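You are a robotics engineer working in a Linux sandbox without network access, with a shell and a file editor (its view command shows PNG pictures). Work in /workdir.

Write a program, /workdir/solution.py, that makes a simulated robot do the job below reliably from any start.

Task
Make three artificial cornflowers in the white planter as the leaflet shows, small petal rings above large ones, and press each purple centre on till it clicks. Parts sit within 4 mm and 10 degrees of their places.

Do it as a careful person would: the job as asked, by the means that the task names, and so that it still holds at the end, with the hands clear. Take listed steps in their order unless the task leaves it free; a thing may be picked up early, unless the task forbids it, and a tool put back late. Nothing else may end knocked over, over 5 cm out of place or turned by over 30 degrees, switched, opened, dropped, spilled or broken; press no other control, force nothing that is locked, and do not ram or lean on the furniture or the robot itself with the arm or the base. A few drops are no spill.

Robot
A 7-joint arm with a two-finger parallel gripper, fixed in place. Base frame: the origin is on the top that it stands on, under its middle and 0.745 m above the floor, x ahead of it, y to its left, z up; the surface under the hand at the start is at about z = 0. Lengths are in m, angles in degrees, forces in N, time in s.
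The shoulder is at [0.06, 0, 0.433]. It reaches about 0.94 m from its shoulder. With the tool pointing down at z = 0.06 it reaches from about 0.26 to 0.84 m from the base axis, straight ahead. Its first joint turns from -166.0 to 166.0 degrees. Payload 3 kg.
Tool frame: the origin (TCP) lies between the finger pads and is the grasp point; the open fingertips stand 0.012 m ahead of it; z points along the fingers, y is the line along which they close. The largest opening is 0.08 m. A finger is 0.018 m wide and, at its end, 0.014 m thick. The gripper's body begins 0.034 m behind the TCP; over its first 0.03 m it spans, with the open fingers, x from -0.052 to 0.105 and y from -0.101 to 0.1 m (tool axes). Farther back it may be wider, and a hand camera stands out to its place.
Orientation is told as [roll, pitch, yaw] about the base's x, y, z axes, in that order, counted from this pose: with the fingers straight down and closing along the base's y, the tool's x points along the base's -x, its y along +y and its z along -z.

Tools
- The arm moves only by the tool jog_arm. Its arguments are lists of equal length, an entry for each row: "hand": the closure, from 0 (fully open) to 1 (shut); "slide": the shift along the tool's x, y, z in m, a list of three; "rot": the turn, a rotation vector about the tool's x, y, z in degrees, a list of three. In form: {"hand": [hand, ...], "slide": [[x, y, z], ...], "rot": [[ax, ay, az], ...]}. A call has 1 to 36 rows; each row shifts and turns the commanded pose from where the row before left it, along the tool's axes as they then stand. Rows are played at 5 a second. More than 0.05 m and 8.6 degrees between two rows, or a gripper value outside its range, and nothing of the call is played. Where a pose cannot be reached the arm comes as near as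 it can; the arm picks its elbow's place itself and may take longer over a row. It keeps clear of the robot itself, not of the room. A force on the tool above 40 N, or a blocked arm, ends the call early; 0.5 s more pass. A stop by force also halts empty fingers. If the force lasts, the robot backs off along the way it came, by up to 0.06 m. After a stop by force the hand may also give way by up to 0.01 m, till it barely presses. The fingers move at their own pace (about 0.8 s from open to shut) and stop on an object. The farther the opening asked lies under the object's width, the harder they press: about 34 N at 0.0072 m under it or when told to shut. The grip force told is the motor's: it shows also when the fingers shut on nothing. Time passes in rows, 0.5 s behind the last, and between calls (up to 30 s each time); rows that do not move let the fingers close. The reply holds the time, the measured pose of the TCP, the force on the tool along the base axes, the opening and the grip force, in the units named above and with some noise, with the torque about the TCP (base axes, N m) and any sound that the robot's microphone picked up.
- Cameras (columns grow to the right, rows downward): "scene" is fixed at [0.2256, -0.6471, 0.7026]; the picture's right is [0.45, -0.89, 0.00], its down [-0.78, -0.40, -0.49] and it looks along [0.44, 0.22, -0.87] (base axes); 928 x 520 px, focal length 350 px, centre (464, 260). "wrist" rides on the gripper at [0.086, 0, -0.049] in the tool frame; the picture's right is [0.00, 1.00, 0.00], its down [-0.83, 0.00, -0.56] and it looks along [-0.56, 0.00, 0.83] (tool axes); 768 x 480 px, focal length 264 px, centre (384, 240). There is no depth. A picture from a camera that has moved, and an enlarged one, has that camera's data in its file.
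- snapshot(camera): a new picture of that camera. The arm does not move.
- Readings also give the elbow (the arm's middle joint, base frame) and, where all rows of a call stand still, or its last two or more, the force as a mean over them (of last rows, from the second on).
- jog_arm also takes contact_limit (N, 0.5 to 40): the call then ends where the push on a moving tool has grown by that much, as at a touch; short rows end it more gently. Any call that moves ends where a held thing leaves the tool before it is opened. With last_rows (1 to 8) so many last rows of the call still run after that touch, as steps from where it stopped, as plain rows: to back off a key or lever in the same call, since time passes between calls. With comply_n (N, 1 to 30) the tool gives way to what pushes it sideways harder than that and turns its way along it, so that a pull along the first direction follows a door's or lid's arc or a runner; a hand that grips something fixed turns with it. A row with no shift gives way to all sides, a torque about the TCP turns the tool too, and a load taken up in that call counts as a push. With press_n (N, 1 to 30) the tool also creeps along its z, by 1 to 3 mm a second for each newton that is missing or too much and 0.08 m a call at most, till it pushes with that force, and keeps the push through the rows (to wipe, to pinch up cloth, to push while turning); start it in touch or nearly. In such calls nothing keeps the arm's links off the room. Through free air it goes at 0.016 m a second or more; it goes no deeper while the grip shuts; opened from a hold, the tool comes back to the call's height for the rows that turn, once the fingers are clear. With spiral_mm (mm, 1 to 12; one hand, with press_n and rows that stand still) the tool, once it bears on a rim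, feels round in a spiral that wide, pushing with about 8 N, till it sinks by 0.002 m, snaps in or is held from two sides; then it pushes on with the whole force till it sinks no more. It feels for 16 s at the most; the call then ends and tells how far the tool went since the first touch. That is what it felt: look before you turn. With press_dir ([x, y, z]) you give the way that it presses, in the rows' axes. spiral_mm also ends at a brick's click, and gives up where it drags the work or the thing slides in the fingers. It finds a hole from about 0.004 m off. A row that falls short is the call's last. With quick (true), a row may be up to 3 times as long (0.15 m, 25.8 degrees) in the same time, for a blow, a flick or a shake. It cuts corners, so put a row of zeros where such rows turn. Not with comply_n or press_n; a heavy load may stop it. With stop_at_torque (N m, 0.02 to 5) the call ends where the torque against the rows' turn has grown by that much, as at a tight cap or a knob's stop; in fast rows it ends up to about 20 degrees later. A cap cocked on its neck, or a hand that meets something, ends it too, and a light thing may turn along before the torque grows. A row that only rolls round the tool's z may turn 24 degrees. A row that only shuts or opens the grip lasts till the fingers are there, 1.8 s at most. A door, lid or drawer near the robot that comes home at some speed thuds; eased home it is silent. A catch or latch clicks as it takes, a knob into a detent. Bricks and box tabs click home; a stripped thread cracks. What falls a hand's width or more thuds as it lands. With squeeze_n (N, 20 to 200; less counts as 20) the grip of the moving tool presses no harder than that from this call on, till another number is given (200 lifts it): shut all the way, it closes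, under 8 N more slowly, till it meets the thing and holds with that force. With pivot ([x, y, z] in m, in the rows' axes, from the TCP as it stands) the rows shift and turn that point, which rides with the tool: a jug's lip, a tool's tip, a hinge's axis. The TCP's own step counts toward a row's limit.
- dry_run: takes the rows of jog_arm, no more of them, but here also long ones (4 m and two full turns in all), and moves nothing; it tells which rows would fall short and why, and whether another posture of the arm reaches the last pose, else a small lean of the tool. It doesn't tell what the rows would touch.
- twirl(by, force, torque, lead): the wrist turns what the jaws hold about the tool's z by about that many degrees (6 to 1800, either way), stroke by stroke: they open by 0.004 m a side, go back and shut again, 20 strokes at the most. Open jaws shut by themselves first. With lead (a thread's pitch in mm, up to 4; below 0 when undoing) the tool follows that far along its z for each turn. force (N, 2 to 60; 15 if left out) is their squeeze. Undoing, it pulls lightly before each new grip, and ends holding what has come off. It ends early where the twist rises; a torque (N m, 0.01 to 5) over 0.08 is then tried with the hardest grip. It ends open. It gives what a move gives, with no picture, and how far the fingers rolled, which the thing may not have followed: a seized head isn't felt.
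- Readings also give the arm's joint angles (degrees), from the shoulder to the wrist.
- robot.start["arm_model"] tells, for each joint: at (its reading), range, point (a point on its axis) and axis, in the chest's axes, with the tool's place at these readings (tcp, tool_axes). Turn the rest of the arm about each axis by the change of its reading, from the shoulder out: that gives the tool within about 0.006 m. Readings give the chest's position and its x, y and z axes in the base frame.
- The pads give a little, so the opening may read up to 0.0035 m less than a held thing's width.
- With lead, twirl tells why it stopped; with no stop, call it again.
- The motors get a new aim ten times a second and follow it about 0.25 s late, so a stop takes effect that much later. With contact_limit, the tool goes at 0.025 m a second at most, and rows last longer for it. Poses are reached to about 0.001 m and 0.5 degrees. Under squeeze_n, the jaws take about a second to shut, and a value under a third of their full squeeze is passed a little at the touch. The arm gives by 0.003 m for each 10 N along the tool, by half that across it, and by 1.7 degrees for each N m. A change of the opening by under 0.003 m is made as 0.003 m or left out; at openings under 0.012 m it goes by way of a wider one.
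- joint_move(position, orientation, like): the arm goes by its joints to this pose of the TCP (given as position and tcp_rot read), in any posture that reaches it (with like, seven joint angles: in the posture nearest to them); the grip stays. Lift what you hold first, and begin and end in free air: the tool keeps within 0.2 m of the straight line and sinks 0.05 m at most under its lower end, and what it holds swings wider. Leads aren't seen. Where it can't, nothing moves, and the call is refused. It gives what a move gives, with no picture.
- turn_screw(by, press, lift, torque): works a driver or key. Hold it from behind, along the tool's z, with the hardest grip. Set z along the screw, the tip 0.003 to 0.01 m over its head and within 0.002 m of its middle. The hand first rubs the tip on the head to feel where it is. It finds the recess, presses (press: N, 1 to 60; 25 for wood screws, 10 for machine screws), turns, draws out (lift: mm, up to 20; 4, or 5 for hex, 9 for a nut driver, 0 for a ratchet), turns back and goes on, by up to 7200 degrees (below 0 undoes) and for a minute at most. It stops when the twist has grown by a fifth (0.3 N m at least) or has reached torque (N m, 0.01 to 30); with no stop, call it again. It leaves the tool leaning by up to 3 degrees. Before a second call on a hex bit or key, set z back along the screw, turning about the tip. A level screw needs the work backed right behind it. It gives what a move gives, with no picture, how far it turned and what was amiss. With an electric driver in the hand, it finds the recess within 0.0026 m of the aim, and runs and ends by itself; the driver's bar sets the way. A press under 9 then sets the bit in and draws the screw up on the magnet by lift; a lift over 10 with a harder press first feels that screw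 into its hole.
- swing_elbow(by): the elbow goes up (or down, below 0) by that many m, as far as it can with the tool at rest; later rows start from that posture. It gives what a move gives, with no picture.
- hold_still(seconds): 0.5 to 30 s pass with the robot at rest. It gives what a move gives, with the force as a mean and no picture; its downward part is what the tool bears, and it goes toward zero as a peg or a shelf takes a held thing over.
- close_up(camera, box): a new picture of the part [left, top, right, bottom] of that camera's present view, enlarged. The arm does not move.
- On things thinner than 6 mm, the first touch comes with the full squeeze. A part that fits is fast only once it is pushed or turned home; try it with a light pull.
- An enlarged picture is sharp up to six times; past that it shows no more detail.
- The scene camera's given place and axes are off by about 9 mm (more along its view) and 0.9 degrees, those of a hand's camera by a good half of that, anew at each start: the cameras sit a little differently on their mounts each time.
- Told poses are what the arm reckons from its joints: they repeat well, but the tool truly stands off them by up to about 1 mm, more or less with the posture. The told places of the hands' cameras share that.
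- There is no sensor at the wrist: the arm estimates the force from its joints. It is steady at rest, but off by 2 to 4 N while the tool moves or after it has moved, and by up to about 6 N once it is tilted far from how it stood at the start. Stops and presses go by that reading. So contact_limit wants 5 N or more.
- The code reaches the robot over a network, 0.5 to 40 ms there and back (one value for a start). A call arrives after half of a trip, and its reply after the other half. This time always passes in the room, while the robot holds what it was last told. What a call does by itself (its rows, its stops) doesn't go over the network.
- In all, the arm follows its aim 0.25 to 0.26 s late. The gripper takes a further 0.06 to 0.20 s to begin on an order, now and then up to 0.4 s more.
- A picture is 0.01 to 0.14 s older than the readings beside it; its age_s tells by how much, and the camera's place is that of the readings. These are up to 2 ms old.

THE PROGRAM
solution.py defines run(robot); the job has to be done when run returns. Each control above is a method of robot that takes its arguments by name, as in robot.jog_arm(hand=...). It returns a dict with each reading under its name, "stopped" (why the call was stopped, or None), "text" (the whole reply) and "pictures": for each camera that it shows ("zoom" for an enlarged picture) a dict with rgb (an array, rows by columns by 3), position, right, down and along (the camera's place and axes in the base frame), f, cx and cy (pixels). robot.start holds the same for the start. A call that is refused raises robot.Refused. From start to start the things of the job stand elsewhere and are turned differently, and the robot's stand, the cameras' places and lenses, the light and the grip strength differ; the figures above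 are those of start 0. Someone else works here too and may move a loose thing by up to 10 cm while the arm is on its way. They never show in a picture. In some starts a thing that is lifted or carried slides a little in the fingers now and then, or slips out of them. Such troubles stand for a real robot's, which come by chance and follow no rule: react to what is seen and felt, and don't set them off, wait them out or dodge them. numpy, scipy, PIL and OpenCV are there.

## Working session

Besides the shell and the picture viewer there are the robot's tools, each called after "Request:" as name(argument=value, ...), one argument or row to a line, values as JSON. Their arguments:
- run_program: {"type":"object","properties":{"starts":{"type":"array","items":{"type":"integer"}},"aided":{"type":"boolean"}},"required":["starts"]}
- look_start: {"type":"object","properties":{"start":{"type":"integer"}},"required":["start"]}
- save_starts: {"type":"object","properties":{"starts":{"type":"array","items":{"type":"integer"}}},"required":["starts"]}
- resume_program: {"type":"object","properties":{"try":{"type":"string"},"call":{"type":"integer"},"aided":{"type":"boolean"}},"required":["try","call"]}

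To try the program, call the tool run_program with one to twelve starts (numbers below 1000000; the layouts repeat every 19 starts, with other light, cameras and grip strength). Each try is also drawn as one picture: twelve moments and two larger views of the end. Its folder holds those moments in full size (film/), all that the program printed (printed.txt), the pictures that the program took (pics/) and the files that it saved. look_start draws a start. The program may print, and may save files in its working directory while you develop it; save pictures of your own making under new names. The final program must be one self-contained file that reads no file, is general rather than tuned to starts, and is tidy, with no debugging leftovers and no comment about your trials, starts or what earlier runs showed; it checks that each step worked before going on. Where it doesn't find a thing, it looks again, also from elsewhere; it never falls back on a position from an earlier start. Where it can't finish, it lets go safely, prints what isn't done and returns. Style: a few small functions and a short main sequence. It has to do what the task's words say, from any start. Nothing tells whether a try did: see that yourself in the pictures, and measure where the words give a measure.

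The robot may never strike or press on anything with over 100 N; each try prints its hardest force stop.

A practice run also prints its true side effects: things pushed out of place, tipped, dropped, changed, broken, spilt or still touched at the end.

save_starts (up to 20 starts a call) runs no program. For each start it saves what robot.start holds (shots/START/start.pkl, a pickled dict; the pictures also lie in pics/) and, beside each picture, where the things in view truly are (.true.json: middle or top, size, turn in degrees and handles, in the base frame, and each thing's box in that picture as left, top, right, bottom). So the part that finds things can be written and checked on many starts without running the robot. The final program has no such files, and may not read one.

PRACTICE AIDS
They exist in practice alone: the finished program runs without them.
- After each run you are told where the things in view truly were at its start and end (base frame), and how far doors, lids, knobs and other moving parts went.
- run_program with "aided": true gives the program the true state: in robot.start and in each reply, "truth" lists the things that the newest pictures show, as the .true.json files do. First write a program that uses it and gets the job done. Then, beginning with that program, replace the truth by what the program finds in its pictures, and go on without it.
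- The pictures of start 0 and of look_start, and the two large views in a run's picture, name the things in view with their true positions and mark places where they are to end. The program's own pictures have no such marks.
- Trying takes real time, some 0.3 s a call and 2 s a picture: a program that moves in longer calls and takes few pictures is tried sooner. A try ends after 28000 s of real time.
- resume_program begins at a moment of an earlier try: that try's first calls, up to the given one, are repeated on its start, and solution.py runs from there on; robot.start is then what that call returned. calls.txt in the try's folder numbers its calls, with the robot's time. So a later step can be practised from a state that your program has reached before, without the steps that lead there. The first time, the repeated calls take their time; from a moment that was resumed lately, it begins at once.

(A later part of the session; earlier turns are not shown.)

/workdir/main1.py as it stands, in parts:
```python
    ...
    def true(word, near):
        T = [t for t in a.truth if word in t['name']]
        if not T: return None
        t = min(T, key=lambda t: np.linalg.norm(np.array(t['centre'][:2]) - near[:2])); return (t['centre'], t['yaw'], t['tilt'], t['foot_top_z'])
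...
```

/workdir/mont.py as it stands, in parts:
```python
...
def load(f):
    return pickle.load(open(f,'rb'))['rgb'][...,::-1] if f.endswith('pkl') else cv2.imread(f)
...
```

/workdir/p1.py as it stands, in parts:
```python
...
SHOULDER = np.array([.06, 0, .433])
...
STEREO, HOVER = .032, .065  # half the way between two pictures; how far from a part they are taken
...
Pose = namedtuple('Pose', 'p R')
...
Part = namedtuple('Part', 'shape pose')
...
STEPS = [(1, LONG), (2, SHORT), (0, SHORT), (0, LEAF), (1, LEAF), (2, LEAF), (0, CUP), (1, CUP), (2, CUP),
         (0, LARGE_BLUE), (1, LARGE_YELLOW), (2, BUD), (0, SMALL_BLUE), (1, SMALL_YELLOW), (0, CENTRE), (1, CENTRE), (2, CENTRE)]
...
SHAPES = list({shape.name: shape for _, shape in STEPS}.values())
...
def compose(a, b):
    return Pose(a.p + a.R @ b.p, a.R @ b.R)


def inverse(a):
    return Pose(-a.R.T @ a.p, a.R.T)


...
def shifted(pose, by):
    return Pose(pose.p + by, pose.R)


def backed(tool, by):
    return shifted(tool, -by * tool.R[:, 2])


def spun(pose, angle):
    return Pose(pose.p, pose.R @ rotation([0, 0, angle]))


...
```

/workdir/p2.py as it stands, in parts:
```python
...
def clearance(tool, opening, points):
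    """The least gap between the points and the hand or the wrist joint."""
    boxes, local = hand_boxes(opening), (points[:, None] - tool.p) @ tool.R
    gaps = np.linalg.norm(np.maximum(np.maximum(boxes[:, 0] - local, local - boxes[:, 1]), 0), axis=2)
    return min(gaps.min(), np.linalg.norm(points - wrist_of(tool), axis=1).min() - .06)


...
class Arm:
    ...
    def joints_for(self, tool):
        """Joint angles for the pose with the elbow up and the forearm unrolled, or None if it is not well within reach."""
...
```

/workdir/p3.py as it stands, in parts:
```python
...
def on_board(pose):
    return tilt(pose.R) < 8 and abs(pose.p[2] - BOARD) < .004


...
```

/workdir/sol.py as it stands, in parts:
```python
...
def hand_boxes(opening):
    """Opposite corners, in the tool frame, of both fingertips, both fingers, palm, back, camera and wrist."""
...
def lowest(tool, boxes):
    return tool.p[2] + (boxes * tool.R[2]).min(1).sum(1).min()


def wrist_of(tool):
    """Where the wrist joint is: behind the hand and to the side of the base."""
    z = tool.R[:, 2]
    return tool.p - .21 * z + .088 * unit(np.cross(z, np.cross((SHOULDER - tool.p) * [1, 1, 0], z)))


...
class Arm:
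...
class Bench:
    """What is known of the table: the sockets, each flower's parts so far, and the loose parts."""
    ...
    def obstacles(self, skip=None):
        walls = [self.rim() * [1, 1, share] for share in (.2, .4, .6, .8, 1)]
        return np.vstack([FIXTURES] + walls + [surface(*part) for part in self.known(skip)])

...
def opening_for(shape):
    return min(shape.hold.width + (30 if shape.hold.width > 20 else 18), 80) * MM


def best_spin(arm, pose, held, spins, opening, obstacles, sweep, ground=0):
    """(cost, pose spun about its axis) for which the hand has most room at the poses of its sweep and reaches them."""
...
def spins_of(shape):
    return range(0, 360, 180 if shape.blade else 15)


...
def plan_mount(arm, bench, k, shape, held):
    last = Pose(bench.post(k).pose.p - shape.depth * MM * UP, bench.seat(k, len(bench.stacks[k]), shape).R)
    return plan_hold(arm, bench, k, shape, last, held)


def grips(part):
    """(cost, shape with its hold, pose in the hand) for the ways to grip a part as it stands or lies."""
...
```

```bash
cd /workdir; cat p4.py
```

```text
# ---------------------------------------------------------------- planning

class Bench:
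    """What is known of the table: the sockets, each flower's parts so far, and the loose parts."""

    def __init__(self):
        self.sockets, self.stacks, self.parts = None, ([], [], []), []

    def yaw(self):
        return heading(self.sockets[2] - self.sockets[0])

    def missing(self):
        """The shapes that are neither mounted nor known to lie anywhere."""
        known = [part.shape for part in self.known()]
        return [shape for shape in SHAPES for _ in range([s for _, s in STEPS].count(shape) - known.count(shape))]

    def seat(self, k, place, shape):
        """Where the shape belongs as the part with that number in flower k."""
        stack, height = self.stacks[k], 0
        if place == 1:
            height = stack[0].seat * MM
        elif place > 1:
            height = height_of(stack[0]) - CUP_DEPTH + sum(s.seat for s in stack[2:place]) * MM
        return upright(self.sockets[k] + (height - SOCKET_DEPTH) * UP, self.yaw() + LEAF_TURNS[k] * bool(shape.blade))

    def flower(self, k):
        return [Part(shape, self.seat(k, place, shape)) for place, shape in enumerate(self.stacks[k])]

    def post(self, k):
        """What the next part of flower k goes on, as a shape with its origin at the top, where it should be."""
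        parts = self.flower(k)
        if not parts:
            return Part(SOCKET, upright(self.sockets[k]))
        carrier, last = parts[0 if len(parts) < 3 else 2], parts[-1]
        top = upright(along(carrier.pose, height_of(carrier.shape)))
        if len(parts) < 3:
            return Part(STEM_TIP, top)
        drop = (top.p[2] - last.pose.p[2]) / MM
        pieces = [(colour, [(z - drop, r) for z, r in profile]) for colour, profile in last.shape.pieces]
        if len(parts) > 3:
            hub, pin = last.shape.seat - drop, [(z - height_of(CUP) / MM, r) for z, r in CUP.pieces[0][1][-3:]]
            pieces[0] = ('green', [(hub - 4, 6.17), (hub, 6.17), (hub, pin[0][1])] + pin)
        return Part(Shape('pin', pieces), top)

    def known(self, skip=None):
        """All parts but the loose one or the flower to skip."""
        return [p for p in self.parts if p is not skip] + [p for k in range(3) if k is not skip for p in self.flower(k)]

    def rim(self):
        sides = grid(np.arange(-.14, .141, .01), [-.04, .04], [.004]), grid([-.14, .14], np.arange(-.03, .031, .01), [.004])
        return self.sockets[1] + np.vstack(sides) @ rotation([0, 0, self.yaw()]).T

    def obstacles(self, skip=None):
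        walls = [self.rim() * [1, 1, share] for share in (.2, .4, .6, .8, 1)]
        return np.vstack([FIXTURES] + walls + [surface(*part) for part in self.known(skip)])

    def level(self):
        """A height that clears all parts."""
        return max([.1] + [along(pose, height_of(shape))[2] for shape, pose in self.known()]) + .035


def holding(hold, pitch, ahead):
    """A part's pose in the tool frame when it is gripped with that pitch."""
    axes = rotation(hold.turn) @ tool_axes([0, pitch, 0])
    return inverse(Pose(np.array([hold.out, 0, hold.height]) * MM - ahead * axes[:, 2], axes))


def opening_for(shape):
    return min(shape.hold.width + (30 if shape.hold.width > 20 else 18), 80) * MM


def best_spin(arm, pose, held, spins, opening, obstacles, sweep, ground=0):
    """(cost, pose spun about its axis) for which the hand has most room at the poses of its sweep and reaches them."""
    options, near = [(np.inf, None)], obstacles[np.linalg.norm(obstacles - pose.p, axis=1) < .36]
    for spin in spins:
        tools = sweep(compose(spun(pose, spin), inverse(held)))
        room = min(clearance(tool, opening, near) for tool in tools) if lowest(tools[0], hand_boxes(opening)) > ground else 0
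        joints = [arm.joints_for(tool) for tool in tools[:2]] if room > .002 else [None]
        if all(q is not None for q in joints):
            strain = abs(joints[0][6] + 45) / 300 + abs(joints[0][4]) / 60 + max(55 - joints[0][3], 0) / 10
            options.append((max(.018 - room, 0) / .005 + strain, spun(pose, spin)))
    return min(options, key=lambda option: option[0])


def spins_of(shape):
    return range(0, 360, 180 if shape.blade else 15)


def plan_hold(arm, bench, k, shape, pose, held):
    """(cost, spun pose) for holding the shape at that pose on flower k, coming from above and leaving backward."""
    return best_spin(arm, pose, held, spins_of(shape), opening_for(shape), bench.obstacles(k),
                     lambda tool: [tool, shifted(tool, .07 * UP), backed(tool, .03)])


def plan_mount(arm, bench, k, shape, held):
    last = Pose(bench.post(k).pose.p - shape.depth * MM * UP, bench.seat(k, len(bench.stacks[k]), shape).R)
    return plan_hold(arm, bench, k, shape, last, held)


def grips(part):
    """(cost, shape with its hold, pose in the hand) for the ways to grip a part as it stands or lies."""
    shape, hold, lean = part.shape, part.shape.hold, tilt(part.pose.R)
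    ways = [(abs(more) / 4, hold, hold.pitch + more) for more in (0, 8, -8, 16, 24, 32, 40)] if lean < 8 or shape.blade else []
    if lean > 8 and shape.blade:
        blades = [Hold(22, 1.5, 5.5, 0, 24, (side, 39, 180)) for side in (-90, 90)]
        ways += [(4 + abs(pitch) / 8, blade, pitch) for blade in blades for pitch in range(-45, 46, 15)]
    elif lean > 8:
        lower = (0, 15, 30) if shape in (SHORT, LONG) else (0,)
        ways = [(abs(less) / 10 + abs(lean - less) / 20 + down / 15 + (side < 0), hold._replace(height=hold.height - down), side * (lean - less))
                for less in range(-40, 51, 10) for down in lower for side in (1, -1)]
    for cost, hold, pitch in sorted(ways):
        for ahead in np.linspace(hold.ahead, 9.7, 1 if on_board(part.pose) else 7):
            yield cost + (ahead - hold.ahead) / 3, shape._replace(hold=hold), holding(hold, pitch, ahead * MM)


def plan_fetch(arm, bench, k, part):
    """The shape with its hold, its spun pose and its pose in the hand, for which both taking and mounting it go well."""
    def sweep(tool):
        return [tool] + [shifted(backed(tool, HOVER), side * STEREO * tool.R[:, 1]) for side in (-1, 1)]
    obstacles, best = bench.obstacles(part), (np.inf, None, None, None)
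    ground = .001 if on_board(part.pose) else surface(*part)[:, 2].min() + .0003
    for cost, shape, held in grips(part):
        if cost < best[0]:
            more, pose = best_spin(arm, part.pose, held, spins_of(shape), opening_for(shape), obstacles, sweep, ground)
            if cost + more < best[0]:
                best = min(best, (cost + more + plan_mount(arm, bench, k, shape, held)[0], shape, pose, held), key=lambda b: b[0])
    return best[1:]


def cheapest(arm, options):
    """The cheapest of (cost, tool pose, ...) that the arm reaches, without its cost."""
    for option in sorted(options, key=lambda option: option[0]):
        if arm.joints_for(option[1]) is not None:
            return option[1:]
    raise Trouble('there is no room for the hand')


def plan_grab(arm, bench, part):
    """A tool pose and an opening that get the fingers round a part in any way; an upturned ring goes by its hub."""
    points, obstacles, options = surface(*part), bench.obstacles(part), []
    upturned = part.shape.hold.width > 20 and tilt(part.pose.R) > 135
    middle = along(part.pose, 0 if upturned else .4 * height_of(part.shape))
    bottom = middle[2] - .0032 if upturned else points[:, 2].min() + .0008
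    for yaw, pitch in grid(range(0, 360, 15), (-45, 45) if upturned else range(-45, 61, 15)):
        tool = backed(Pose(middle, tool_axes([0, pitch, yaw])), .009)
        tool = shifted(tool, (bottom - lowest(tool, hand_boxes(0)[:1])) * UP)
        local = (points - tool.p) @ tool.R
        across = np.r_[0, local[(np.abs(local[:, 0]) < .012) & (local[:, 2] < .014), 1]]
        tool, opening = shifted(tool, (across.min() + across.max()) / 2 * tool.R[:, 1]), np.ptp(across) + .012
        room = min(clearance(backed(tool, back), opening, obstacles) for back in (0, .03, HOVER))
        if opening < .08 and room > .002:
            options.append((max(.015 - room, 0) / .004 + abs(pitch) / 30 + opening / .02, tool, opening))
    return cheapest(arm, options)


def plan_set_down(arm, bench):
    """A tool pose that rests the held part on the free table before the planter, no longer upside down."""
    obstacles, options = bench.obstacles(), []
    tree = cKDTree(obstacles)
    for x, y, yaw, pitch in grid([.38, .43, .48], [-.5, -.46], range(0, 360, 30), range(-45, 46, 15)):
        tool = Pose(np.array([x, y, 0]), tool_axes([0, pitch, yaw]))
        tool = shifted(tool, -arm.underside(tool) * UP)
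        pose = compose(tool, arm.held)
        points = surface(arm.part, pose)
        if clearance(tool, .08, obstacles) > .015 and points[:, 1].min() > TABLE[0, 1] + .03:
            drop = points[:, 2].min() + .3 * points[:, 2].mean()
            options.append((drop / .004 + max(tilt(pose.R) - 95, 0) / 4 - min(tree.query(points)[0].min(), .1) / .02, tool))
    return cheapest(arm, options)[0]


def plan_push(arm, bench, k, now, goal):
    """Tool poses at the end and the start of a push on a blade that turns flower k's leaves from now to the goal."""
    others = [surface(*part) for part in bench.flower(k) if part.shape is not LEAF]
    obstacles, blades, options = np.vstack([bench.obstacles(k)] + others), surface(LEAF, goal), []
    for side, swing, pitch in grid((-1, 1), range(-45, 46, 15), (60, 75, 90)):
        push = side * np.sign(now.R[:, 1] @ goal.R[:, 0]) * goal.R[:, 1]
        end = backed(Pose(goal.p + goal.R @ [side * .029, 0, .023] - .04 * push, tool_axes([0, pitch, heading(-push) + swing])), .012)
        for _ in range(12):
            end = shifted(end, min(clearance(end, 0, blades), .01) * push)
        start = shifted(end, -.025 * push)
        room = min(clearance(tool, 0, obstacles) for tool in (end, start, backed(start, .06), shifted(backed(start, .06), .08 * UP)))
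        if room > .002:
            options.append((max(.012 - room, 0) / .003 + abs(swing) / 20 + pitch / 30, end, start))
    return cheapest(arm, options)


def low_way(arm, bench, goal):
    """Poses that bring the held part to the goal, turning as the joints would and rising no sooner than needed."""
    start, obstacles, way = arm.pose, bench.obstacles(), []
    points, tree, end = surface(arm.part, arm.held), cKDTree(obstacles), arm.joints_for(goal)
    if end is None:
        raise Trouble('a pose is out of reach')

    def clear(tool):
        near = min(clearance(tool, arm.reading['width'], obstacles), tree.query(tool.p + points @ tool.R.T)[0].min())
        return near > .02 and arm.underside(tool) > .035
    for share, joints in zip(np.linspace(0, 1, 16), np.linspace(arm.reading['joint angles'], end, 16)):
        tool = Pose(start.p + share * (goal.p - start.p), arm.forward(joints).R)
        tool = shifted(tool, (bench.level() - arm.underside(tool)) * UP)
        while tool.p[2] > start.p[2] and clear(shifted(tool, -.01 * UP)):
            tool = shifted(tool, -.01 * UP)
        way.append(tool)
    heights = np.maximum.accumulate([max(tool.p[2], start.p[2]) for tool in way])[1:]
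    way = [start] + [Pose(np.r_[tool.p[:2], z], tool.R) for tool, z in zip(way, heights)] + [goal]
    return [pose for a, b in zip(way, way[1:]) for pose in between(a, b, .016)]


# ---------------------------------------------------------------- the job

def approach(arm, goal):
    if not arm.creep(goal, .02, 10):
        raise Trouble('the hand met something on its way')


def close_on(arm, tool):
    """Brings the open fingers to the pose, feeling for what is in their way, shuts them and gives their width."""
    approach(arm, backed(tool, .03))
    arm.settle(backed(tool, .03))
    if arm.creep(backed(tool, .004)) and arm.creep(tool, .001):
        arm.settle(tool)
    else:
        arm.go(backed(arm.pose, .001))
    if np.linalg.norm(arm.pose.p - tool.p) > .005:
        raise Trouble('the fingers met something')
    arm.grip(0)
    return arm.reading['width']


def lift(arm, bench, part, shape, held, way):
    bench.parts, arm.part, arm.held = [p for p in bench.parts if p is not part], shape, held
    if not arm.creep(shifted(arm.pose, .03 * way), .004, 10):
        raise Trouble(f'the {shape.name} does not come off')


def let_go(arm, opening):
    arm.part = None
    arm.grip(opening)
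    arm.wait()
    arm.creep(backed(arm.pose, .025), .005, 12)


def set_down(arm, bench):
    tool = plan_set_down(arm, bench)
    arm.travel(tool, bench.level())
    approach(arm, shifted(tool, .02 * UP))
    arm.creep(shifted(tool, .001 * UP))
    let_go(arm, min(np.ptp(surface(arm.part, arm.held)[:, 1]) + .02, .08))


def move_clear(arm, bench, part):
    """Lays a part that cannot be mounted from where it lies on the free table."""
    tool, opening = plan_grab(arm, bench, part)
    arm.grip(opening)
    arm.travel(backed(tool, HOVER), bench.level())
    approach(arm, backed(tool, HOVER))
    width = close_on(arm, tool)
    shape = part.shape._replace(hold=part.shape.hold._replace(width=max(width / MM, 1.5)))
    lift(arm, bench, part, shape, compose(inverse(arm.pose), part.pose), -tool.R[:, 2])
    arm.go(backed(tool, HOVER), .01)
    set_down(arm, bench)


def fetch(arm, bench, k, shape):
    """Takes a part of that shape: a fallen one first, else the one nearest to the planter."""
    parts = [part for part in bench.parts if part.shape is shape]
    if not parts:
        raise Trouble(f'no {shape.name} is to be seen')
    part = min(parts, key=lambda p: on_board(p.pose) + np.linalg.norm(p.pose.p - bench.sockets[1]))
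    gripped, guess, held = plan_fetch(arm, bench, k, part)
    if guess is None:
        move_clear(arm, bench, part)
        raise Trouble(f'the {shape.name} lay awkwardly and had to be moved')
    hover, width = backed(compose(guess, inverse(held)), HOVER), gripped.hold.width * MM
    arm.grip(opening_for(gripped))
    arm.travel(hover, bench.level())
    approach(arm, hover)
    room = ([10, 10, 2], turn_reach(shape)) if on_board(guess) else ([5] * 3, [4, 4, 4 if shape.blade else .5])
    found = arm.measure(shape, guess, *room)
    if found.score < .37:
        raise Trouble(f'the {shape.name} is not where it was')
    if abs(close_on(arm, compose(found.pose, inverse(held))) - width) > min(.0045, .6 * width):
        raise Trouble(f'the {shape.name} is not gripped well')
    x, _, z = compose(inverse(arm.pose), found.pose).p
    lift(arm, bench, part, gripped, Pose(np.array([x, held.p[1], z]), held.R), found.pose.R[:, 2] if on_board(guess) else UP)


def check_hold(arm):
    """Measures where the part sits in the fingers now, for it may have slid."""
    arm.wait()
    guess, hold = compose(arm.pose, arm.held), arm.part.hold
    view = arm.look(surface(arm.part, guess), .018)
    reach, turn = ([4, 2, 9], [5, 8, .5]) if hold.width > 20 else ([4] * 3, [4] * 3) if hold.out else ([1.4, 1, 21], [2, 4, .5])
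    stayed, slid = (fit(arm.part, guess, [view], r, turn) for r in (np.minimum(reach, 1.6), reach))
    found = slid if slid.score > stayed.score + .05 else stayed
    if found.score > .3:
        arm.held = compose(inverse(arm.pose), found.pose)


def mount(arm, bench, k, nudge):
    """Threads the held part onto its post, or into its socket, stands the flower straight, and lets go."""
    shape, post, last = arm.part, bench.post(k), plan_mount(arm, bench, k, arm.part, arm.held)[1]
    if last is None:
        set_down(arm, bench)
        raise Trouble(f'the {shape.name} has to be gripped anew')

    def tool_at(foot):
        return compose(Pose(foot, last.R), inverse(arm.held))
    lookout = arm.above(looking_down(tool_at(post.pose.p + .035 * UP)), bench.level())
    lookout = arm.above(facing(lookout, post.pose.p), bench.level())
    arm.follow(low_way(arm, bench, lookout))
    arm.travel(lookout, bench.level())
    check_hold(arm)
    found = arm.measure(*post, [12, 12, 3], [.1] * 3 if post.shape is SOCKET else [3, 3, .5])
    if found.score < .4 or np.linalg.norm(found.pose.p - post.pose.p) > .011:
        raise Trouble('the flower is not where it was')
    tip = found.pose.p + last.R @ nudge
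    arm.travel(tool_at(tip), bench.level())
    approach(arm, tool_at(tip + .012 * UP))
    check_hold(arm)
    arm.creep(tool_at(tip + .003 * UP))
    arm.settle(tool_at(tip + .003 * UP), arm.held.p)
    arm.creep(tool_at(tip - shape.depth * MM * UP), .0015, 6)
    check_hold(arm)
    foot = compose(arm.pose, arm.held).p
    if not .55 * shape.depth * MM < tip[2] - foot[2] < (SOCKET_DEPTH + .002 if post.shape is SOCKET else 1):
        raise Trouble(f'the {shape.name} did not go on')
    if post.shape is not SOCKET:
        arm.creep(shifted(arm.pose, (post.pose.p - foot) * [1, 1, 0] + .0003 * UP), .0015)
    let_go(arm, opening_for(shape) - .006)


def seated(arm, bench, k, shape, place):
    """Looks from above whether the shape sits in that place of flower k; gives its pose or None."""
    seat = bench.seat(k, place, shape)
    if not place:
        shape, seat = STEM_TIP, upright(along(seat, height_of(shape)))
    level = max(bench.level(), seat.p[2] + height_of(shape) + .03)
    near = np.linalg.norm(arm.pose.p[:2] - seat.p[:2]) < .03 and tilt(arm.pose.R) > 140
    arm.travel(facing(arm.above(Pose(seat.p, arm.pose.R if near else tool_axes([0, 0, bench.yaw() + 90])), level), seat.p), level)
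    found = arm.measure(shape, seat, [9, 9, 6], [4, 4, 20 if shape.blade else .5])
    if found.score > .38 and abs(found.pose.p[2] - seat.p[2]) < .0035:
        return found.pose


def press(arm, bench, k, centre):
    """Presses the centre with the shut fingertips, harder each time, till it clicks."""
    top = along(centre, height_of(CENTRE))
    held = Pose(np.array([0, 0, .012]), tool_axes([0, 0, 0]))
    tool = compose(plan_hold(arm, bench, k, CENTRE, upright(top), held)[1], inverse(held))
    arm.grip(0)
    arm.travel(tool, max(bench.level(), top[2] + .03))
    approach(arm, shifted(tool, .005 * UP))
    arm.clicked = False
    for limit in (10, 15, 20, 26, 32):
        arm.settle(shifted(tool, .002 * UP))
        arm.creep(shifted(tool, -.014 * UP), .001, limit)
        arm.go(shifted(arm.pose, (tool.p[2] + .002 - arm.pose.p[2]) * UP), .002)
        if arm.clicked:
            return
    raise Trouble('the centre does not click')


def add_part(arm, bench, attempt, k, shape):
    """One step of the leaflet; after a trouble it goes on from wherever the part has got to."""
    place = len(bench.stacks[k])
    pose = attempt and not arm.part and seated(arm, bench, k, shape, place)
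    if not pose and not arm.part:
        if attempt:
            survey(arm, bench)
        fetch(arm, bench, k, shape)
    if not pose:
        mount(arm, bench, k, NUDGES[attempt])
        pose = seated(arm, bench, k, shape, place)
    if not pose:
        raise Trouble(f'the {shape.name} is not in its place')
    if shape is CENTRE:
        press(arm, bench, k, pose)
    bench.stacks[k].append(shape)


def turn_leaves(arm, bench, attempt):
    """Checks which way all leaves point, and pushes back a pair that has been turned."""
    seats, turns = [bench.seat(k, 1, LEAF) for k in range(3)], np.arange(-90, 90, 1.5)
    views = close_views(arm, bench, np.vstack([surface(LEAF, seat) for seat in seats]), .02)
    for k, seat in enumerate(seats):
        shifts = grid(*[(-.0015, 0, .0015)] * 2, [0])
        error = turns[np.argmax([sum(match(LEAF, spun(seat, turn), views, shifts, 1.6 * MM)).max() for turn in turns])]
        if abs(error) > 5:
            end, start = plan_push(arm, bench, k, spun(seat, error), spun(seat, error - np.clip(error, -25, 25)))
            arm.grip(0)
            arm.travel(backed(start, .06), bench.level())
            for goal in (backed(start, .06), start):
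                approach(arm, goal)
            arm.settle(start)
            for goal in (end, start, backed(start, .06)):
                arm.creep(goal, .002, 10)
            raise Trouble('a pair of leaves had been turned')


def straighten(arm, bench, attempt, k):
    """Checks that flower k stands upright, and if not draws it there by its centre, for stem and cup have play."""
    pose, held = seated(arm, bench, k, CENTRE, len(bench.stacks[k]) - 1), holding(CENTRE.hold, 0, CENTRE.hold.ahead * MM)
    if not pose:
        raise Trouble('a centre is not in its place')
    if np.linalg.norm(along(pose, .008)[:2] - bench.sockets[k][:2]) > .0018 + .0002 * attempt:
        tool = compose(plan_hold(arm, bench, k, CENTRE, upright(along(pose, .013) - .013 * UP), held)[1], inverse(held))
        arm.grip(opening_for(CENTRE) - .006)
        arm.travel(tool, bench.level())
        close_on(arm, tool)
        arm.creep(Pose(np.r_[bench.sockets[k][:2], tool.p[2]], tool.R), .001)
        let_go(arm, opening_for(CENTRE) - .006)
        raise Trouble('a flower was leaning')


def withdraw(arm):
    """Takes the hand up out of whatever it was doing."""
    if not arm.part:
        arm.grip(min(arm.reading['width'] + .02, .08))
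    arm.creep(shifted(arm.pose, .05 * UP), .005, 12)


def persist(arm, bench, step, *args):
    """Does a step till it goes through without trouble, looking for the planter anew before each repeat."""
    for attempt in range(len(NUDGES)):
        try:
            if attempt:
                withdraw(arm)
                locate_planter(arm, bench)
            return step(arm, bench, attempt, *args)
        except Trouble as trouble:
            print(f'Trouble: {trouble}.')
    raise Trouble('a step keeps failing')


def run(robot):
    arm, bench = Arm(robot), Bench()
    try:
        locate_planter(arm, bench)
        survey(arm, bench)
        for k, shape in STEPS:
            persist(arm, bench, add_part, k, shape)
        persist(arm, bench, turn_leaves)
        for k in range(3):
            persist(arm, bench, straighten, k)
    except Trouble as trouble:
        print(f'Not finished: {trouble}.')
        if arm.part:
            set_down(arm, bench)
    arm.travel(STATIONS[0], SURVEY_LEVEL)
```

```bash
cd /workdir; cat t18.py; cat mk.sh dev.py dev2.py dev3.py pr.sh; ls runs
```

```text
from ov import *
import time
class R: start=pickle.load(open('shots/0/start.pkl','rb'))
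arm=Arm(R); b=Bench(); b.sockets,P=pickle.load(open('bench26.pk','rb')); S={s.name:s for s in SHAPES}
b.parts=[Part(S[n],Pose(*p)) for n,p in P]
rs=np.random.RandomState(1)
T={'stem':92,'leaf':85,'cup':97,'large':26,'small':48,'pink':57,'centre':90}
for k,sh in STEPS:
    part=min([p for p in b.parts if p.shape is sh],key=lambda p: np.linalg.norm(p.pose.p - b.sockets[1])); t0=time.time()
    ok=plan_fetch(arm,b,k,part)[1] is not None; b.parts=[p for p in b.parts if p is not part]
    lean=[v for n,v in T.items() if n in sh.name][0]; res=''
    while len(res)<14:
        yaw=rs.uniform(0,360); Rr=rotation([lean,0,yaw]) if sh.blade else rotation([0,lean,yaw])
        xy=part.pose.p[:2]+rs.uniform(0,1)*(b.sockets[k][:2]-part.pose.p[:2])+rs.normal(size=2)*.05
        p=Pose(np.r_[xy,0],Rr); p=shifted(p,(p.p-along(p,height_of(sh)/2))*[1,1,0]); loc=np.abs((np.r_[xy,0]-b.sockets[1])@rotation([0,0,b.yaw()]))
        bed=loc[0]<.14 and loc[1]<.04; p=shifted(p,((.047 if bed else 0)-surface(sh,p)[:,2].min())*UP)
        if cKDTree(b.obstacles()).query(surface(sh,p))[0].min()<.004 or xy[1]>-.21: continue
        pt=Part(sh,p)
        if plan_fetch(arm,b,k,pt)[1] is not None: r='d'
        else:
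            try:
                tool,o=plan_grab(arm,b,pt); arm.part,arm.held=sh,compose(inverse(tool),p); r='s'; plan_set_down(arm,b); r='g'
            except Trouble: r='x' if not arm.part else 's'
            arm.part=None
        res+=r.upper() if bed else r
    print(k,sh.name,ok,res,round(time.time()-t0))
    b.stacks[k].append(sh)
for k in range(3):
    for e in (-40,-12,12,40):
        seat=b.seat(k,1,LEAF)
        try: end,st=plan_push(arm,b,k,spun(seat,e),spun(seat,e-np.clip(e,-25,25))); print(k,e,end.p.round(3),end.R[:,2].round(2),arm.joints_for(end).round())
        except Trouble as t: print(k,e,t)
cat p1.py p2.py p3.py p4.py > sol.py; cat sol.py dev.py dev2.py > solution.py
if [ -n "$1" ]; then echo "DROPS, DROP_SHARE = $1" >> solution.py; cat dev3.py >> solution.py; fi
python3 -c "import solution" && wc -l sol.py


import pickle as _pk
_n = [0]; _tag = ['']; _truth = [None]
def _brief(r):
    extra = [l for l in r['text'].split('\n') if l.split(':')[0] not in ('time_s', 'position', 'tcp_rot', 'force', 'torque', 'width', 'grip_force', 'joint angles', 'elbow', 'chest position', 'chest axes', "joints allow a turn about the tool's z of", 'mean force', 'stops so far')]
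    return f"t={r['time_s']} p={r['position']} r={r['tcp_rot']} j={[round(x) for x in r['joint angles']]} w={r['width']} {[e.replace('the force on the tool changed by as much as was asked', 'F').split('; the comm')[0][:130] for e in extra] or ''}"
_note = Arm.note
def _note2(s, r):
    b = _brief(r)
    if b[-1] == ']': print('   !', b)
    return _note(s, r)
Arm.note = _note2
class _Robot:
    def __init__(s, r): s._r = r
    def __getattr__(s, k):
        f = getattr(s._r, k)
        if k not in ('close_up', 'snapshot'): return f
        def g(**kw):
            r = f(**kw); _truth[0] = r.get('truth'); return r
        return g
_init = Arm.__init__
def _init2(s, robot): _init(s, _Robot(robot)); _arm[0] = s
_arm = [None]; Arm.__init__ = _init2
_vinit = View.__init__
def _vinit2(s, c, mount):
    _vinit(s, c, mount); _n[0] += 1; s.n = _n[0]; a = _arm[0]
    d = {k: x for k, x in c.items() if k != 'rgb'}
    _pk.dump(d | dict(png=cv2.imencode('.png', c['rgb'])[1], mount=mount, p=a.pose.p, e=a.reading['tcp_rot'], w=a.reading['width'], t=a.reading['time_s'], truth=_truth[0]), open(f'{s.n:03d}.pkl', 'wb'))
View.__init__ = _vinit2
_fit = fit
def fit(shape, guess, views, reach, turn):
    f = _fit(shape, guess, views, reach, turn)
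    _pk.dump(dict(shape=tuple(shape._replace(hold=shape.hold and tuple(shape.hold))), guess=tuple(guess), n=[v.n for v in views], reach=reach, turn=turn, pose=tuple(f.pose), score=f.score), open('fits.pk', 'ab'))
    if (shape is not SOCKET or len(views) > 1) and not (len(views) == 1 and max(reach) == 1.6):
        print(f"  fit {shape.name} {[v.n for v in views]} at {f.pose.p.round(4)} d={(guess.R.T @ (f.pose.p - guess.p) * 1000).round(1)} tilt={tilt(f.pose.R):.1f} s={f.score:.2f} c={f.colour:.2f}")
    return f
import time as _time
def _wrap(name, after=None):
    f = globals()[name]
    def g(*a):
        t = _time.process_time()
        if name == 'add_part' and not a[2]: print(f"== {a[3]} {a[4].name} t={_arm[0].reading['time_s']}"); _step[0] += 1
        r = f(*a)
        if after: after(r, a, _time.process_time() - t)
        return r
    globals()[name] = g
_step = [-1]
def _true(name):
    key = {'short stem': 'short', 'long stem': 'long', 'centre': 'centre', 'cup': 'cup'}.get(name, name.replace(' ring', ''))
    return [(t['centre'], t['tilt']) for t in _truth[0] or [] if key in t['name']]
def _lf(r, a, t):
    _pk.dump(dict(shape=a[0].name, blob=tuple(a[1]), n=[v.n for v in a[2]]), open('lying.pk', 'ab'))
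    print(f'  lying {t:.0f}s {a[0].name} {len(a[1].points)} {[v.n for v in a[2]]} mid={along(r.pose, height_of(a[0]) / 2).round(4)} tilt={tilt(r.pose.R):.0f} s={r.score:.2f} true', _true(a[0].name))
_lying_fit = lying_fit
def lying_fit(*a):
    global fit
    keep, fit = fit, _fit
    try: return _lying_fit(*a)
    finally: fit = keep
_wrap('lying_fit', _lf)
_wrap('add_part')
_wrap('survey', lambda r, a, t: print(f'  survey {t:.0f}s', len(a[1].parts), 'missing', [s.name for s in a[1].missing()], [(p.shape.name, p.pose.p.round(3).tolist()) for p in a[1].parts if not on_board(p.pose)]))
_wrap('locate_planter', lambda r, a, t: print('  planter', a[1].sockets.round(4).tolist(), a[0].mount.round(4)))
_wrap('fetch', lambda r, a, t: print(f'  got {t:.0f}s', _brief(a[0].reading)))
_wrap('mount', lambda r, a, t: print(f'  put {t:.0f}s', _brief(a[0].reading)))
_wrap('straighten', lambda r, a, t: print(f'  straight', a[3]))
_wrap('set_down', lambda r, a, t: print('  set down', _brief(a[0].reading)))
_wrap('plan_grab', lambda r, a, t: print('  grab', r[0].p.round(3), r[0].R[:, 2].round(2), round(r[1], 3)))
_wrap('plan_push', lambda r, a, t: print('  push', a[2], round(heading(a[3].R[:, 0]) - a[1].yaw()), '->', round(heading(a[4].R[:, 0]) - a[1].yaw()), r[0].p.round(3), r[0].R[:, 2].round(2)))
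_run = run
def run(robot):
    try: _run(robot)
    finally:
        import resource
        _arm[0].zoom([150, 40, 618, 332]); print('mem', resource.getrusage(0).ru_maxrss // 1000); print(' ' * 1500)
import random as _rd
_low_way = low_way; _done = set(); _follow = Arm.follow; _drop = [False]
def low_way(arm, bench, goal):
    way = _low_way(arm, bench, goal)
    seed = int(abs(arm.robot.start['pictures']['wrist']['rgb'].sum()))
    group = DROPS[seed % len(DROPS)]
    if _step[0] in group and _step[0] not in _done:
        _done.add(_step[0]); r = _rd.Random(seed + _step[0])
        arm.follow(way[:max(1, int(len(way) * r.uniform(0, DROP_SHARE)))])
        print('  DEV drop at', _brief(arm.reading)); arm.part = None; arm.grip(min(arm.reading['width'] + .025, .08))
        raise Trouble('dev drop')
    return way
sed -e 's/ j=\[[^]]*\]//' -e 's/np.float64//g' -e 's/ at \[[^]]*\]//' -e "s/'stopped: //" -e 's/  */ /g' runs/$1/printed.txt | grep -v '^ *$' | cut -c1-${2:-150}
002_start5
003_start5
004_start5
005_start12
005_start17
005_start5
005_start8
006_start17
006_start5
007_start17
008_start17
009_start20
009_start21
009_start22
009_start23
009_start24
009_start25
009_start26
009_start27
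010_start22
011_start20
011_start21
011_start22
011_start23
011_start24
011_start25
011_start26
011_start5
012_start21
012_start28
012_start29
012_start5
013_start22
013_start28
014_start22
014_start28
015_start23
015_start25
015_start26
015_start27
015_start30
015_start31
015_start32
015_start33
015_start34
015_start35
016_start36
016_start37
016_start38
016_start39
016_start40
016_start41
016_start42
016_start43
```

```bash
cd /workdir; bash mk.sh; cat > t19.py <<'E'
from ov import *
import time
class R: start=pickle.load(open('shots/0/start.pkl','rb'))
arm=Arm(R); b=Bench(); b.sockets,P=pickle.load(open('bench26.pk','rb')); S={s.name:s for s in SHAPES}
b.parts=[Part(S[n],Pose(*p)) for n,p in P]
for k,sh in STEPS[:-1]:
    part=min([p for p in b.parts if p.shape is sh],key=lambda p: np.linalg.norm(p.pose.p - b.sockets[1]))
    b.parts=[p for p in b.parts if p is not part]; b.stacks[k].append(sh)
part=b.parts[0]; print(part.shape.name, part.pose.p, b.sockets, on_board(part.pose))
def sweep(tool):
    return [tool] + [shifted(backed(tool, HOVER), side * STEREO * tool.R[:, 1]) for side in (-1, 1)]
for cost, shape, held in grips(part):
    more,pose=best_spin(arm, part.pose, held, spins_of(shape), opening_for(shape), b.obstacles(part), sweep, .001)
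    tool=compose(part.pose,inverse(held))
    print(cost, more, plan_mount(arm,b,2,shape,held)[0], lowest(tool,hand_boxes(opening_for(shape))), min(np.linalg.norm(wrist_of(compose(spun(part.pose,s),inverse(held)))-SHOULDER) for s in range(0,360,15)))
E
python3 t19.py; python3 - <<'E'
import json,glob,numpy as np
for s in range(19):
    try: T=json.load(open(glob.glob(f'/workdir/shots/{s}/pics/*scene*.true.json')[0]))
    except Exception as e: print(s,e); continue
    T=T if isinstance(T,list) else T.get('things',T)
    print(s,[(t['name'][:14],np.round(t.get('centre',t.get('top',[0,0,0])),3).tolist()) for t in T if 'centre' in t['name'] or 'planter' in t['name'] or 'board' in t['name']])
E
```

```text
1154 sol.py
centre [ 0.78219217 -0.43583361  0.00760432] [[ 0.3406 -0.3234  0.0538]
 [ 0.4329 -0.3251  0.0541]
 [ 0.5252 -0.3268  0.0542]] True
0.0 inf 0.11358669459849631 0.013805982536545934 0.7785427871341455
2.0 inf 0.2629734832232426 0.012774614606477299 0.7546201421073067
2.0 inf 0.1513284336595013 0.01262597306551562 0.7546201421073067
4.0 inf 0.1602086196688312 0.01159706331730142 0.7347652122944711
6.0 inf 0.16628258333769477 0.01073927984978482 0.7197107591026742
8.0 inf 0.17093546684882902 0.010069318442446785 0.7100557636445176
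10.0 inf 0.17495489845910517 0.009600219132011369 0.7062003333994716
0 [('flower planter', [0.417, -0.319, 0.029]), ('flower centre', [0.63, -0.435, 0.017])]
1 [('flower planter', [0.415, -0.299, 0.029]), ('flower centre', [0.626, -0.432, 0.017])]
2 [('flower planter', [0.413, -0.325, 0.029]), ('flower centre', [0.63, -0.441, 0.017])]
3 [('flower planter', [0.43, -0.326, 0.029]), ('flower centre', [0.63, -0.435, 0.017])]
4 [('flower planter', [0.418, -0.303, 0.029]), ('flower centre', [0.638, -0.433, 0.017])]
5 [('flower planter', [0.418, -0.302, 0.029]), ('flower centre', [0.623, -0.426, 0.017])]
6 [('flower planter', [0.417, -0.308, 0.029]), ('flower centre', [0.625, -0.431, 0.017])]
7 [('flower planter', [0.432, -0.325, 0.029]), ('flower centre', [0.63, -0.435, 0.017])]
8 [('flower planter', [0.408, -0.329, 0.029]), ('flower centre', [0.612, -0.415, 0.017])]
9 [('flower planter', [0.42, -0.309, 0.029]), ('flower centre', [0.63, -0.435, 0.017])]
10 [('flower planter', [0.419, -0.324, 0.029]), ('flower centre', [0.63, -0.435, 0.017])]
11 [('flower planter', [0.425, -0.323, 0.029]), ('flower centre', [0.63, -0.435, 0.017])]
12 [('flower planter', [0.425, -0.346, 0.029]), ('flower centre', [0.63, -0.435, 0.017])]
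13 [('flower planter', [0.419, -0.317, 0.029]), ('flower centre', [0.629, -0.428, 0.017])]
14 [('flower planter', [0.407, -0.297, 0.029]), ('flower centre', [0.64, -0.431, 0.017])]
15 [('flower planter', [0.425, -0.354, 0.029]), ('flower centre', [0.634, -0.437, 0.017])]
16 [('flower planter', [0.419, -0.351, 0.029]), ('flower centre', [0.621, -0.428, 0.017])]
17 [('flower planter', [0.423, -0.349, 0.029]), ('flower centre', [0.63, -0.435, 0.017])]
18 [('flower planter', [0.411, -0.304, 0.029]), ('flower centre', [0.613, -0.446, 0.017])]
```

```bash
cd /workdir; cat >> t19.py <<'E'
print(np.array(arm.model['range']))
for cost, shape, held in grips(part):
  if cost<6: continue
  for s in range(0,360,15):
    tool=compose(spun(part.pose,s),inverse(held)); ts=sweep(tool)
    d=[np.linalg.norm(wrist_of(t)-SHOULDER).round(3) for t in ts]
    if d[0]<.735: print(cost,s,d,[round(clearance(t,opening_for(shape),b.obstacles(part)),3) for t in ts],[None if (q:=arm.joints_for(t)) is None else q.round() for t in ts])
E
python3 t19.py | tail -n +9; grep -h -A8 '== 2 centre' runs/015_start26/printed.txt runs/015_start30/printed.txt | cut -c1-200; grep -n -A14 'def joints_for' bak/p2.py
```

```text
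8.0 inf 0.17093546684882902 0.010069318442446785 0.7100557636445176
10.0 inf 0.17495489845910517 0.009600219132011369 0.7062003333994716
[[-164.  164.]
 [ -99.   99.]
 [-164.  164.]
 [   6.  174.]
 [-164.  164.]
 [ -33.  179.]
 [-209.  119.]]
6.0 0 [np.float64(0.723), np.float64(0.67), np.float64(0.692)] [np.float64(0.033), np.float64(0.026), np.float64(0.038)] [None, array([ -38.,   70.,   11.,   69.,   -3.,   19., -202.]), array([ -47.,   77.,   20.,   57.,  -15.,   26., -202.])]
6.0 15 [np.float64(0.73), np.float64(0.673), np.float64(0.711)] [np.float64(0.04), np.float64(0.027), np.float64(0.061)] [None, None, None]
6.0 315 [np.float64(0.726), np.float64(0.7), np.float64(0.67)] [np.float64(0.055), np.float64(0.084), np.float64(0.036)] [None, array([ -26.,   77.,   -3.,   52.,  -19.,   31., -135.]), array([ -29.,   69.,   -4.,   68.,  -19.,   22., -137.])]
6.0 330 [np.float64(0.721), np.float64(0.684), np.float64(0.671)] [np.float64(0.041), np.float64(0.058), np.float64(0.024)] [None, array([ -27.,   73.,   -2.,   62.,  -11.,   22., -156.]), array([ -32.,   70.,   -2.,   68.,   -8.,   18., -163.])]
6.0 345 [np.float64(0.72), np.float64(0.673), np.float64(0.678)] [np.float64(0.033), np.float64(0.037), np.float64(0.025)] [None, array([ -29.,   70.,    0.,   67.,    1.,   18., -184.]), array([ -34.,   71.,    1.,   65.,    5.,   20., -192.])]
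8.0 0 [np.float64(0.713), np.float64(0.653), np.float64(0.675)] [np.float64(0.017), np.float64(-0.014), np.float64(0.002)] [None, array([ -44.,   70.,   18.,   76.,   -9.,    6., -202.]), array([ -53.,   77.,   26.,   66.,  -20.,   13., -202.])]
8.0 15 [np.float64(0.722), np.float64(0.658), np.float64(0.696)] [np.float64(0.025), np.float64(-0.009), np.float64(0.034)] [None, None, None]
8.0 300 [np.float64(0.727), np.float64(0.708), np.float64(0.664)] [np.float64(0.064), np.float64(0.102), np.float64(0.045)] [None, array([ -23.,   81.,   -5.,   46.,  -34.,   36., -106.]), array([-25.,  68.,  -7.,  70., -42.,  24., -98.])]
8.0 315 [np.float64(0.716), np.float64(0.684), np.float64(0.654)] [np.float64(0.04), np.float64(0.066), np.float64(0.011)] [None, array([ -24.,   74.,   -6.,   61.,  -33.,   20., -119.]), array([ -27.,   68.,   -8.,   73.,  -36.,   12., -118.])]
8.0 330 [np.float64(0.711), np.float64(0.666), np.float64(0.653)] [np.float64(0.025), np.float64(0.032), np.float64(-0.012)] [array([ -30.,   90.,   -3.,   41.,  -14.,   17., -155.]), array([ -25.,   71.,   -6.,   70.,  -19.,    8., -145.]), array([ -29.,   69.,   -6.,   75.,  -12.,    4., -156.])]
8.0 345 [np.float64(0.71), np.float64(0.656), np.float64(0.661)] [np.float64(0.019), np.float64(0.004), np.float64(-0.016)] [array([ -32.,   90.,    1.,   42.,    5.,   15., -190.]), array([ -30.,   69.,    1.,   75.,    2.,    4., -185.]), array([ -36.,   70.,    4.,   72.,    9.,    5., -197.])]
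10.0 0 [np.float64(0.709), np.float64(0.643), np.float64(0.665)] [np.float64(0.004), np.float64(-0.045), np.float64(-0.025)] [None, array([ -50.,   73.,   23.,   79.,  -15.,   -5., -202.]), None]
10.0 15 [np.float64(0.717), np.float64(0.649), np.float64(0.687)] [np.float64(0.017), np.float64(-0.041), np.float64(0.015)] [None, None, None]
10.0 30 [np.float64(0.732), np.float64(0.667), np.float64(0.718)] [np.float64(0.039), np.float64(0.0), np.float64(0.06)] [None, array([-40.,  69.,   7.,  68.,  56.,  31.,  76.]), None]
10.0 300 [np.float64(0.723), np.float64(0.7), np.float64(0.656)] [np.float64(0.05), np.float64(0.057), np.float64(0.041)] [None, array([-21.,  79.,  -7.,  51., -49.,  32., -91.]), array([-24.,  68.,  -8.,  71., -62.,  23., -79.])]
10.0 315 [np.float64(0.712), np.float64(0.674), np.float64(0.644)] [np.float64(0.019), np.float64(0.056), np.float64(-0.001)] [array([ -29.,   91.,   -7.,   39.,  -43.,   18., -112.]), array([-23.,  74.,  -9.,  63., -56.,  15., -95.]), array([-27.,  68., -10.,  72., -69.,  10., -85.])]
10.0 330 [np.float64(0.707), np.float64(0.656), np.float64(0.643)] [np.float64(-0.001), np.float64(0.019), np.float64(-0.035)] [array([ -30.,   91.,   -7.,   44.,  -25.,    6., -141.]), array([ -14.,   74.,  -19.,   75.,    2.,   -5., -154.]), array([ -22.,   71.,  -12.,   79.,   12.,   -9., -173.])]
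10.0 345 [np.float64(0.706), np.float64(0.646), np.float64(0.65)] [np.float64(-0.006), np.float64(-0.015), np.float64(-0.047)] [array([ -32.,   91.,    4.,   46.,    9.,    3., -195.]), array([ -31.,   71.,    2.,   78.,   -3.,   -9., -181.]), array([ -41.,   72.,    9.,   76.,   -7.,   -8., -187.])]
== 2 centre t=1152.0
  fit centre [192, 193] at [ 0.7794 -0.4347  0.0092] d=[ 1.  -0.5  1.1] tilt=0.5 s=0.69 c=0.71
  got 1s t=1183.0 p=[0.7777, -0.4317, 0.0568] r=[-0.3, 32.8, 123.0] j=[-28, 82, -6, 50, -27, 21, -127] w=0.0133 
  fit centre [194] at [ 0.5316 -0.3283  0.2635] d=[-0.5 -0.3 -2.4] tilt=1.3 s=0.56 c=0.66
  fit pin [195, 196] at [ 0.5151 -0.319   0.1872] d=[-0.6  0.8 -0.3] tilt=0.4 s=0.70 c=0.44
  fit centre [197] at [ 0.515  -0.3193  0.1985] d=[-0.5  0.  -0.6] tilt=1.5 s=0.58 c=0.63
  fit centre [198] at [ 0.5148 -0.3194  0.1823] d=[-0.5 -0.   0.4] tilt=1.2 s=0.55 c=0.59
  put 1s t=1207.9 p=[0.5183, -0.3212, 0.2023] r=[0.0, 28.8, -27.7] j=[-32, 36, -2, 99, -2, 74, -6] w=0.0253 
  fit centre [199, 200] at [ 0.515  -0.3188  0.1806] d=[-0.7  1.1  1.3] tilt=1.1 s=0.66 c=0.87
56:    def joints_for(self, tool):
57-        """Joint angles for the pose with the elbow up and the forearm unrolled, or None if it is not well within reach."""
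58-        def miss(q):
59-            pose = self.forward(q)
60-            return np.r_[(pose.p - tool.p) / MM, 100 * (pose.R - tool.R).ravel(), q[2] / 40, q[4] / 120]
61-        if np.linalg.norm(wrist_of(tool) - SHOULDER) > .73:
62-            return None
63-        bearing, (low, high) = heading(tool.p - SHOULDER), np.array(self.model['range']).T
64-        roll = bearing - heading(tool.R[:, 1]) + 90
65-        solved = least_squares(miss, [bearing, 20, 0, 130, 0, 40, roll], method='lm', max_nfev=300)
66-        joints = (solved.x - (low + high) / 2 + 180) % 360 + (low + high) / 2 - 180
67-        if np.abs(solved.fun[:12]).max() < .5 and (joints > low + 3).all() and (joints < high - 2).all() and joints[3] > 35:
68-            return joints
69-
70-    def note(self, reading):
```

```bash
cd /workdir; grep -H 'fit centre \[[0-9]*, [0-9]*\] at \[ *0.7[5-9]' runs/*/printed.txt | cut -c1-140; python3 - <<'E'
import json,glob,numpy as np
for f in glob.glob('/workdir/shots/14/pics/*.true.json'):
    T=json.load(open(f)); T=T if isinstance(T,list) else T.get('things',T)
    print(f); [print('  ',{k:v for k,v in t.items() if k in('name','centre','top','turn','yaw','size')}) for t in T]
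E
```

```text
runs/015_start25/printed.txt:  fit centre [171, 172] at [ 0.7756 -0.4338  0.0095] d=[0.1 0.3 1.5] tilt=0.6 s=0.68 c=0.70
runs/015_start30/printed.txt:  fit centre [192, 193] at [ 0.7794 -0.4347  0.0092] d=[ 1.  -0.5  1.1] tilt=0.5 s=0.69 c=0.71
runs/015_start32/printed.txt:  fit centre [178, 179] at [ 0.7802 -0.4226  0.0092] d=[ 1.  -0.3  1.2] tilt=1.1 s=0.69 c=0.70
runs/015_start33/printed.txt:  fit centre [171, 172] at [ 0.7899 -0.4206  0.009 ] d=[0.3 0.3 1.2] tilt=0.9 s=0.68 c=0.70
runs/015_start34/printed.txt:  fit centre [171, 172] at [ 0.7822 -0.431   0.0081] d=[ 1.4 -1.   0.3] tilt=0.6 s=0.70 c=0.73
runs/015_start35/printed.txt:  fit centre [171, 172] at [ 0.7704 -0.4297  0.0099] d=[1.2 0.3 2.1] tilt=0.7 s=0.68 c=0.70
/workdir/shots/14/pics/000_wrist.true.json
   {'name': 'flower planter', 'centre': [0.407, -0.297, 0.029], 'size': [0.28, 0.08, 0.057], 'yaw': 1.0}
   {'name': 'short flower stem', 'centre': [0.135, -0.245, 0.073], 'size': [0.011, 0.011, 0.13], 'yaw': 0.0}
   {'name': 'leaf pair', 'centre': [0.079, -0.315, 0.024], 'size': [0.082, 0.015, 0.032], 'yaw': 8.0}
   {'name': 'flower cup', 'centre': [0.06, -0.435, 0.033], 'size': [0.021, 0.021, 0.05], 'yaw': 0.0}
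   {'name': 'large blue petal ring', 'centre': [0.762, -0.238, 0.015], 'size': [0.056, 0.057, 0.014], 'yaw': 4.0}
   {'name': 'small blue petal ring', 'centre': [0.632, -0.337, 0.016], 'size': [0.04, 0.04, 0.015], 'yaw': 4.0}
   {'name': 'long flower stem', 'centre': [0.208, -0.247, 0.091], 'size': [0.011, 0.011, 0.165], 'yaw': 0.0}
   {'name': 'leaf pair', 'centre': [0.191, -0.315, 0.024], 'size': [0.082, 0.015, 0.032], 'yaw': -6.0}
   {'name': 'flower cup', 'centre': [0.135, -0.435, 0.033], 'size': [0.021, 0.021, 0.05], 'yaw': 0.0}
   {'name': 'large yellow petal ring', 'centre': [0.652, -0.247, 0.015], 'size': [0.056, 0.057, 0.014], 'yaw': 4.0}
   {'name': 'small yellow petal ring', 'centre': [0.784, -0.325, 0.016], 'size': [0.04, 0.04, 0.015], 'yaw': 4.0}
   {'name': 'short flower stem', 'centre': [0.06, -0.245, 0.073], 'size': [0.011, 0.011, 0.13], 'yaw': 0.0}
   {'name': 'leaf pair', 'centre': [0.135, -0.37, 0.024], 'size': [0.082, 0.015, 0.032], 'yaw': 3.0}
   {'name': 'flower cup', 'centre': [0.21, -0.435, 0.033], 'size': [0.021, 0.021, 0.05], 'yaw': 0.0}
   {'name': 'pink bud ring', 'centre': [0.71, -0.351, 0.02], 'size': [0.041, 0.041, 0.025], 'yaw': 4.0}
   {'name': 'flower centre', 'centre': [0.64, -0.431, 0.017], 'size': [0.014, 0.014, 0.017], 'yaw': 4.0}
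/workdir/shots/14/pics/000_scene.true.json
   {'name': 'flower planter', 'centre': [0.407, -0.297, 0.029], 'size': [0.28, 0.08, 0.057], 'yaw': 1.0}
   {'name': 'short flower stem', 'centre': [0.135, -0.245, 0.073], 'size': [0.011, 0.011, 0.13], 'yaw': 0.0}
   {'name': 'leaf pair', 'centre': [0.079, -0.315, 0.024], 'size': [0.082, 0.015, 0.032], 'yaw': 8.0}
   {'name': 'flower cup', 'centre': [0.06, -0.435, 0.033], 'size': [0.021, 0.021, 0.05], 'yaw': 0.0}
   {'name': 'large blue petal ring', 'centre': [0.762, -0.238, 0.015], 'size': [0.056, 0.057, 0.014], 'yaw': 4.0}
   {'name': 'small blue petal ring', 'centre': [0.632, -0.337, 0.016], 'size': [0.04, 0.04, 0.015], 'yaw': 4.0}
   {'name': 'long flower stem', 'centre': [0.208, -0.247, 0.091], 'size': [0.011, 0.011, 0.165], 'yaw': 0.0}
   {'name': 'leaf pair', 'centre': [0.191, -0.315, 0.024], 'size': [0.082, 0.015, 0.032], 'yaw': -6.0}
   {'name': 'flower cup', 'centre': [0.135, -0.435, 0.033], 'size': [0.021, 0.021, 0.05], 'yaw': 0.0}
   {'name': 'large yellow petal ring', 'centre': [0.652, -0.247, 0.015], 'size': [0.056, 0.057, 0.014], 'yaw': 4.0}
   {'name': 'small yellow petal ring', 'centre': [0.784, -0.325, 0.016], 'size': [0.04, 0.04, 0.015], 'yaw': 4.0}
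   {'name': 'short flower stem', 'centre': [0.06, -0.245, 0.073], 'size': [0.011, 0.011, 0.13], 'yaw': 0.0}
   {'name': 'leaf pair', 'centre': [0.135, -0.37, 0.024], 'size': [0.082, 0.015, 0.032], 'yaw': 3.0}
   {'name': 'flower cup', 'centre': [0.21, -0.435, 0.033], 'size': [0.021, 0.021, 0.05], 'yaw': 0.0}
   {'name': 'pink bud ring', 'centre': [0.71, -0.351, 0.02], 'size': [0.041, 0.041, 0.025], 'yaw': 4.0}
   {'name': 'flower centre', 'centre': [0.64, -0.431, 0.017], 'size': [0.014, 0.014, 0.017], 'yaw': 4.0}
```

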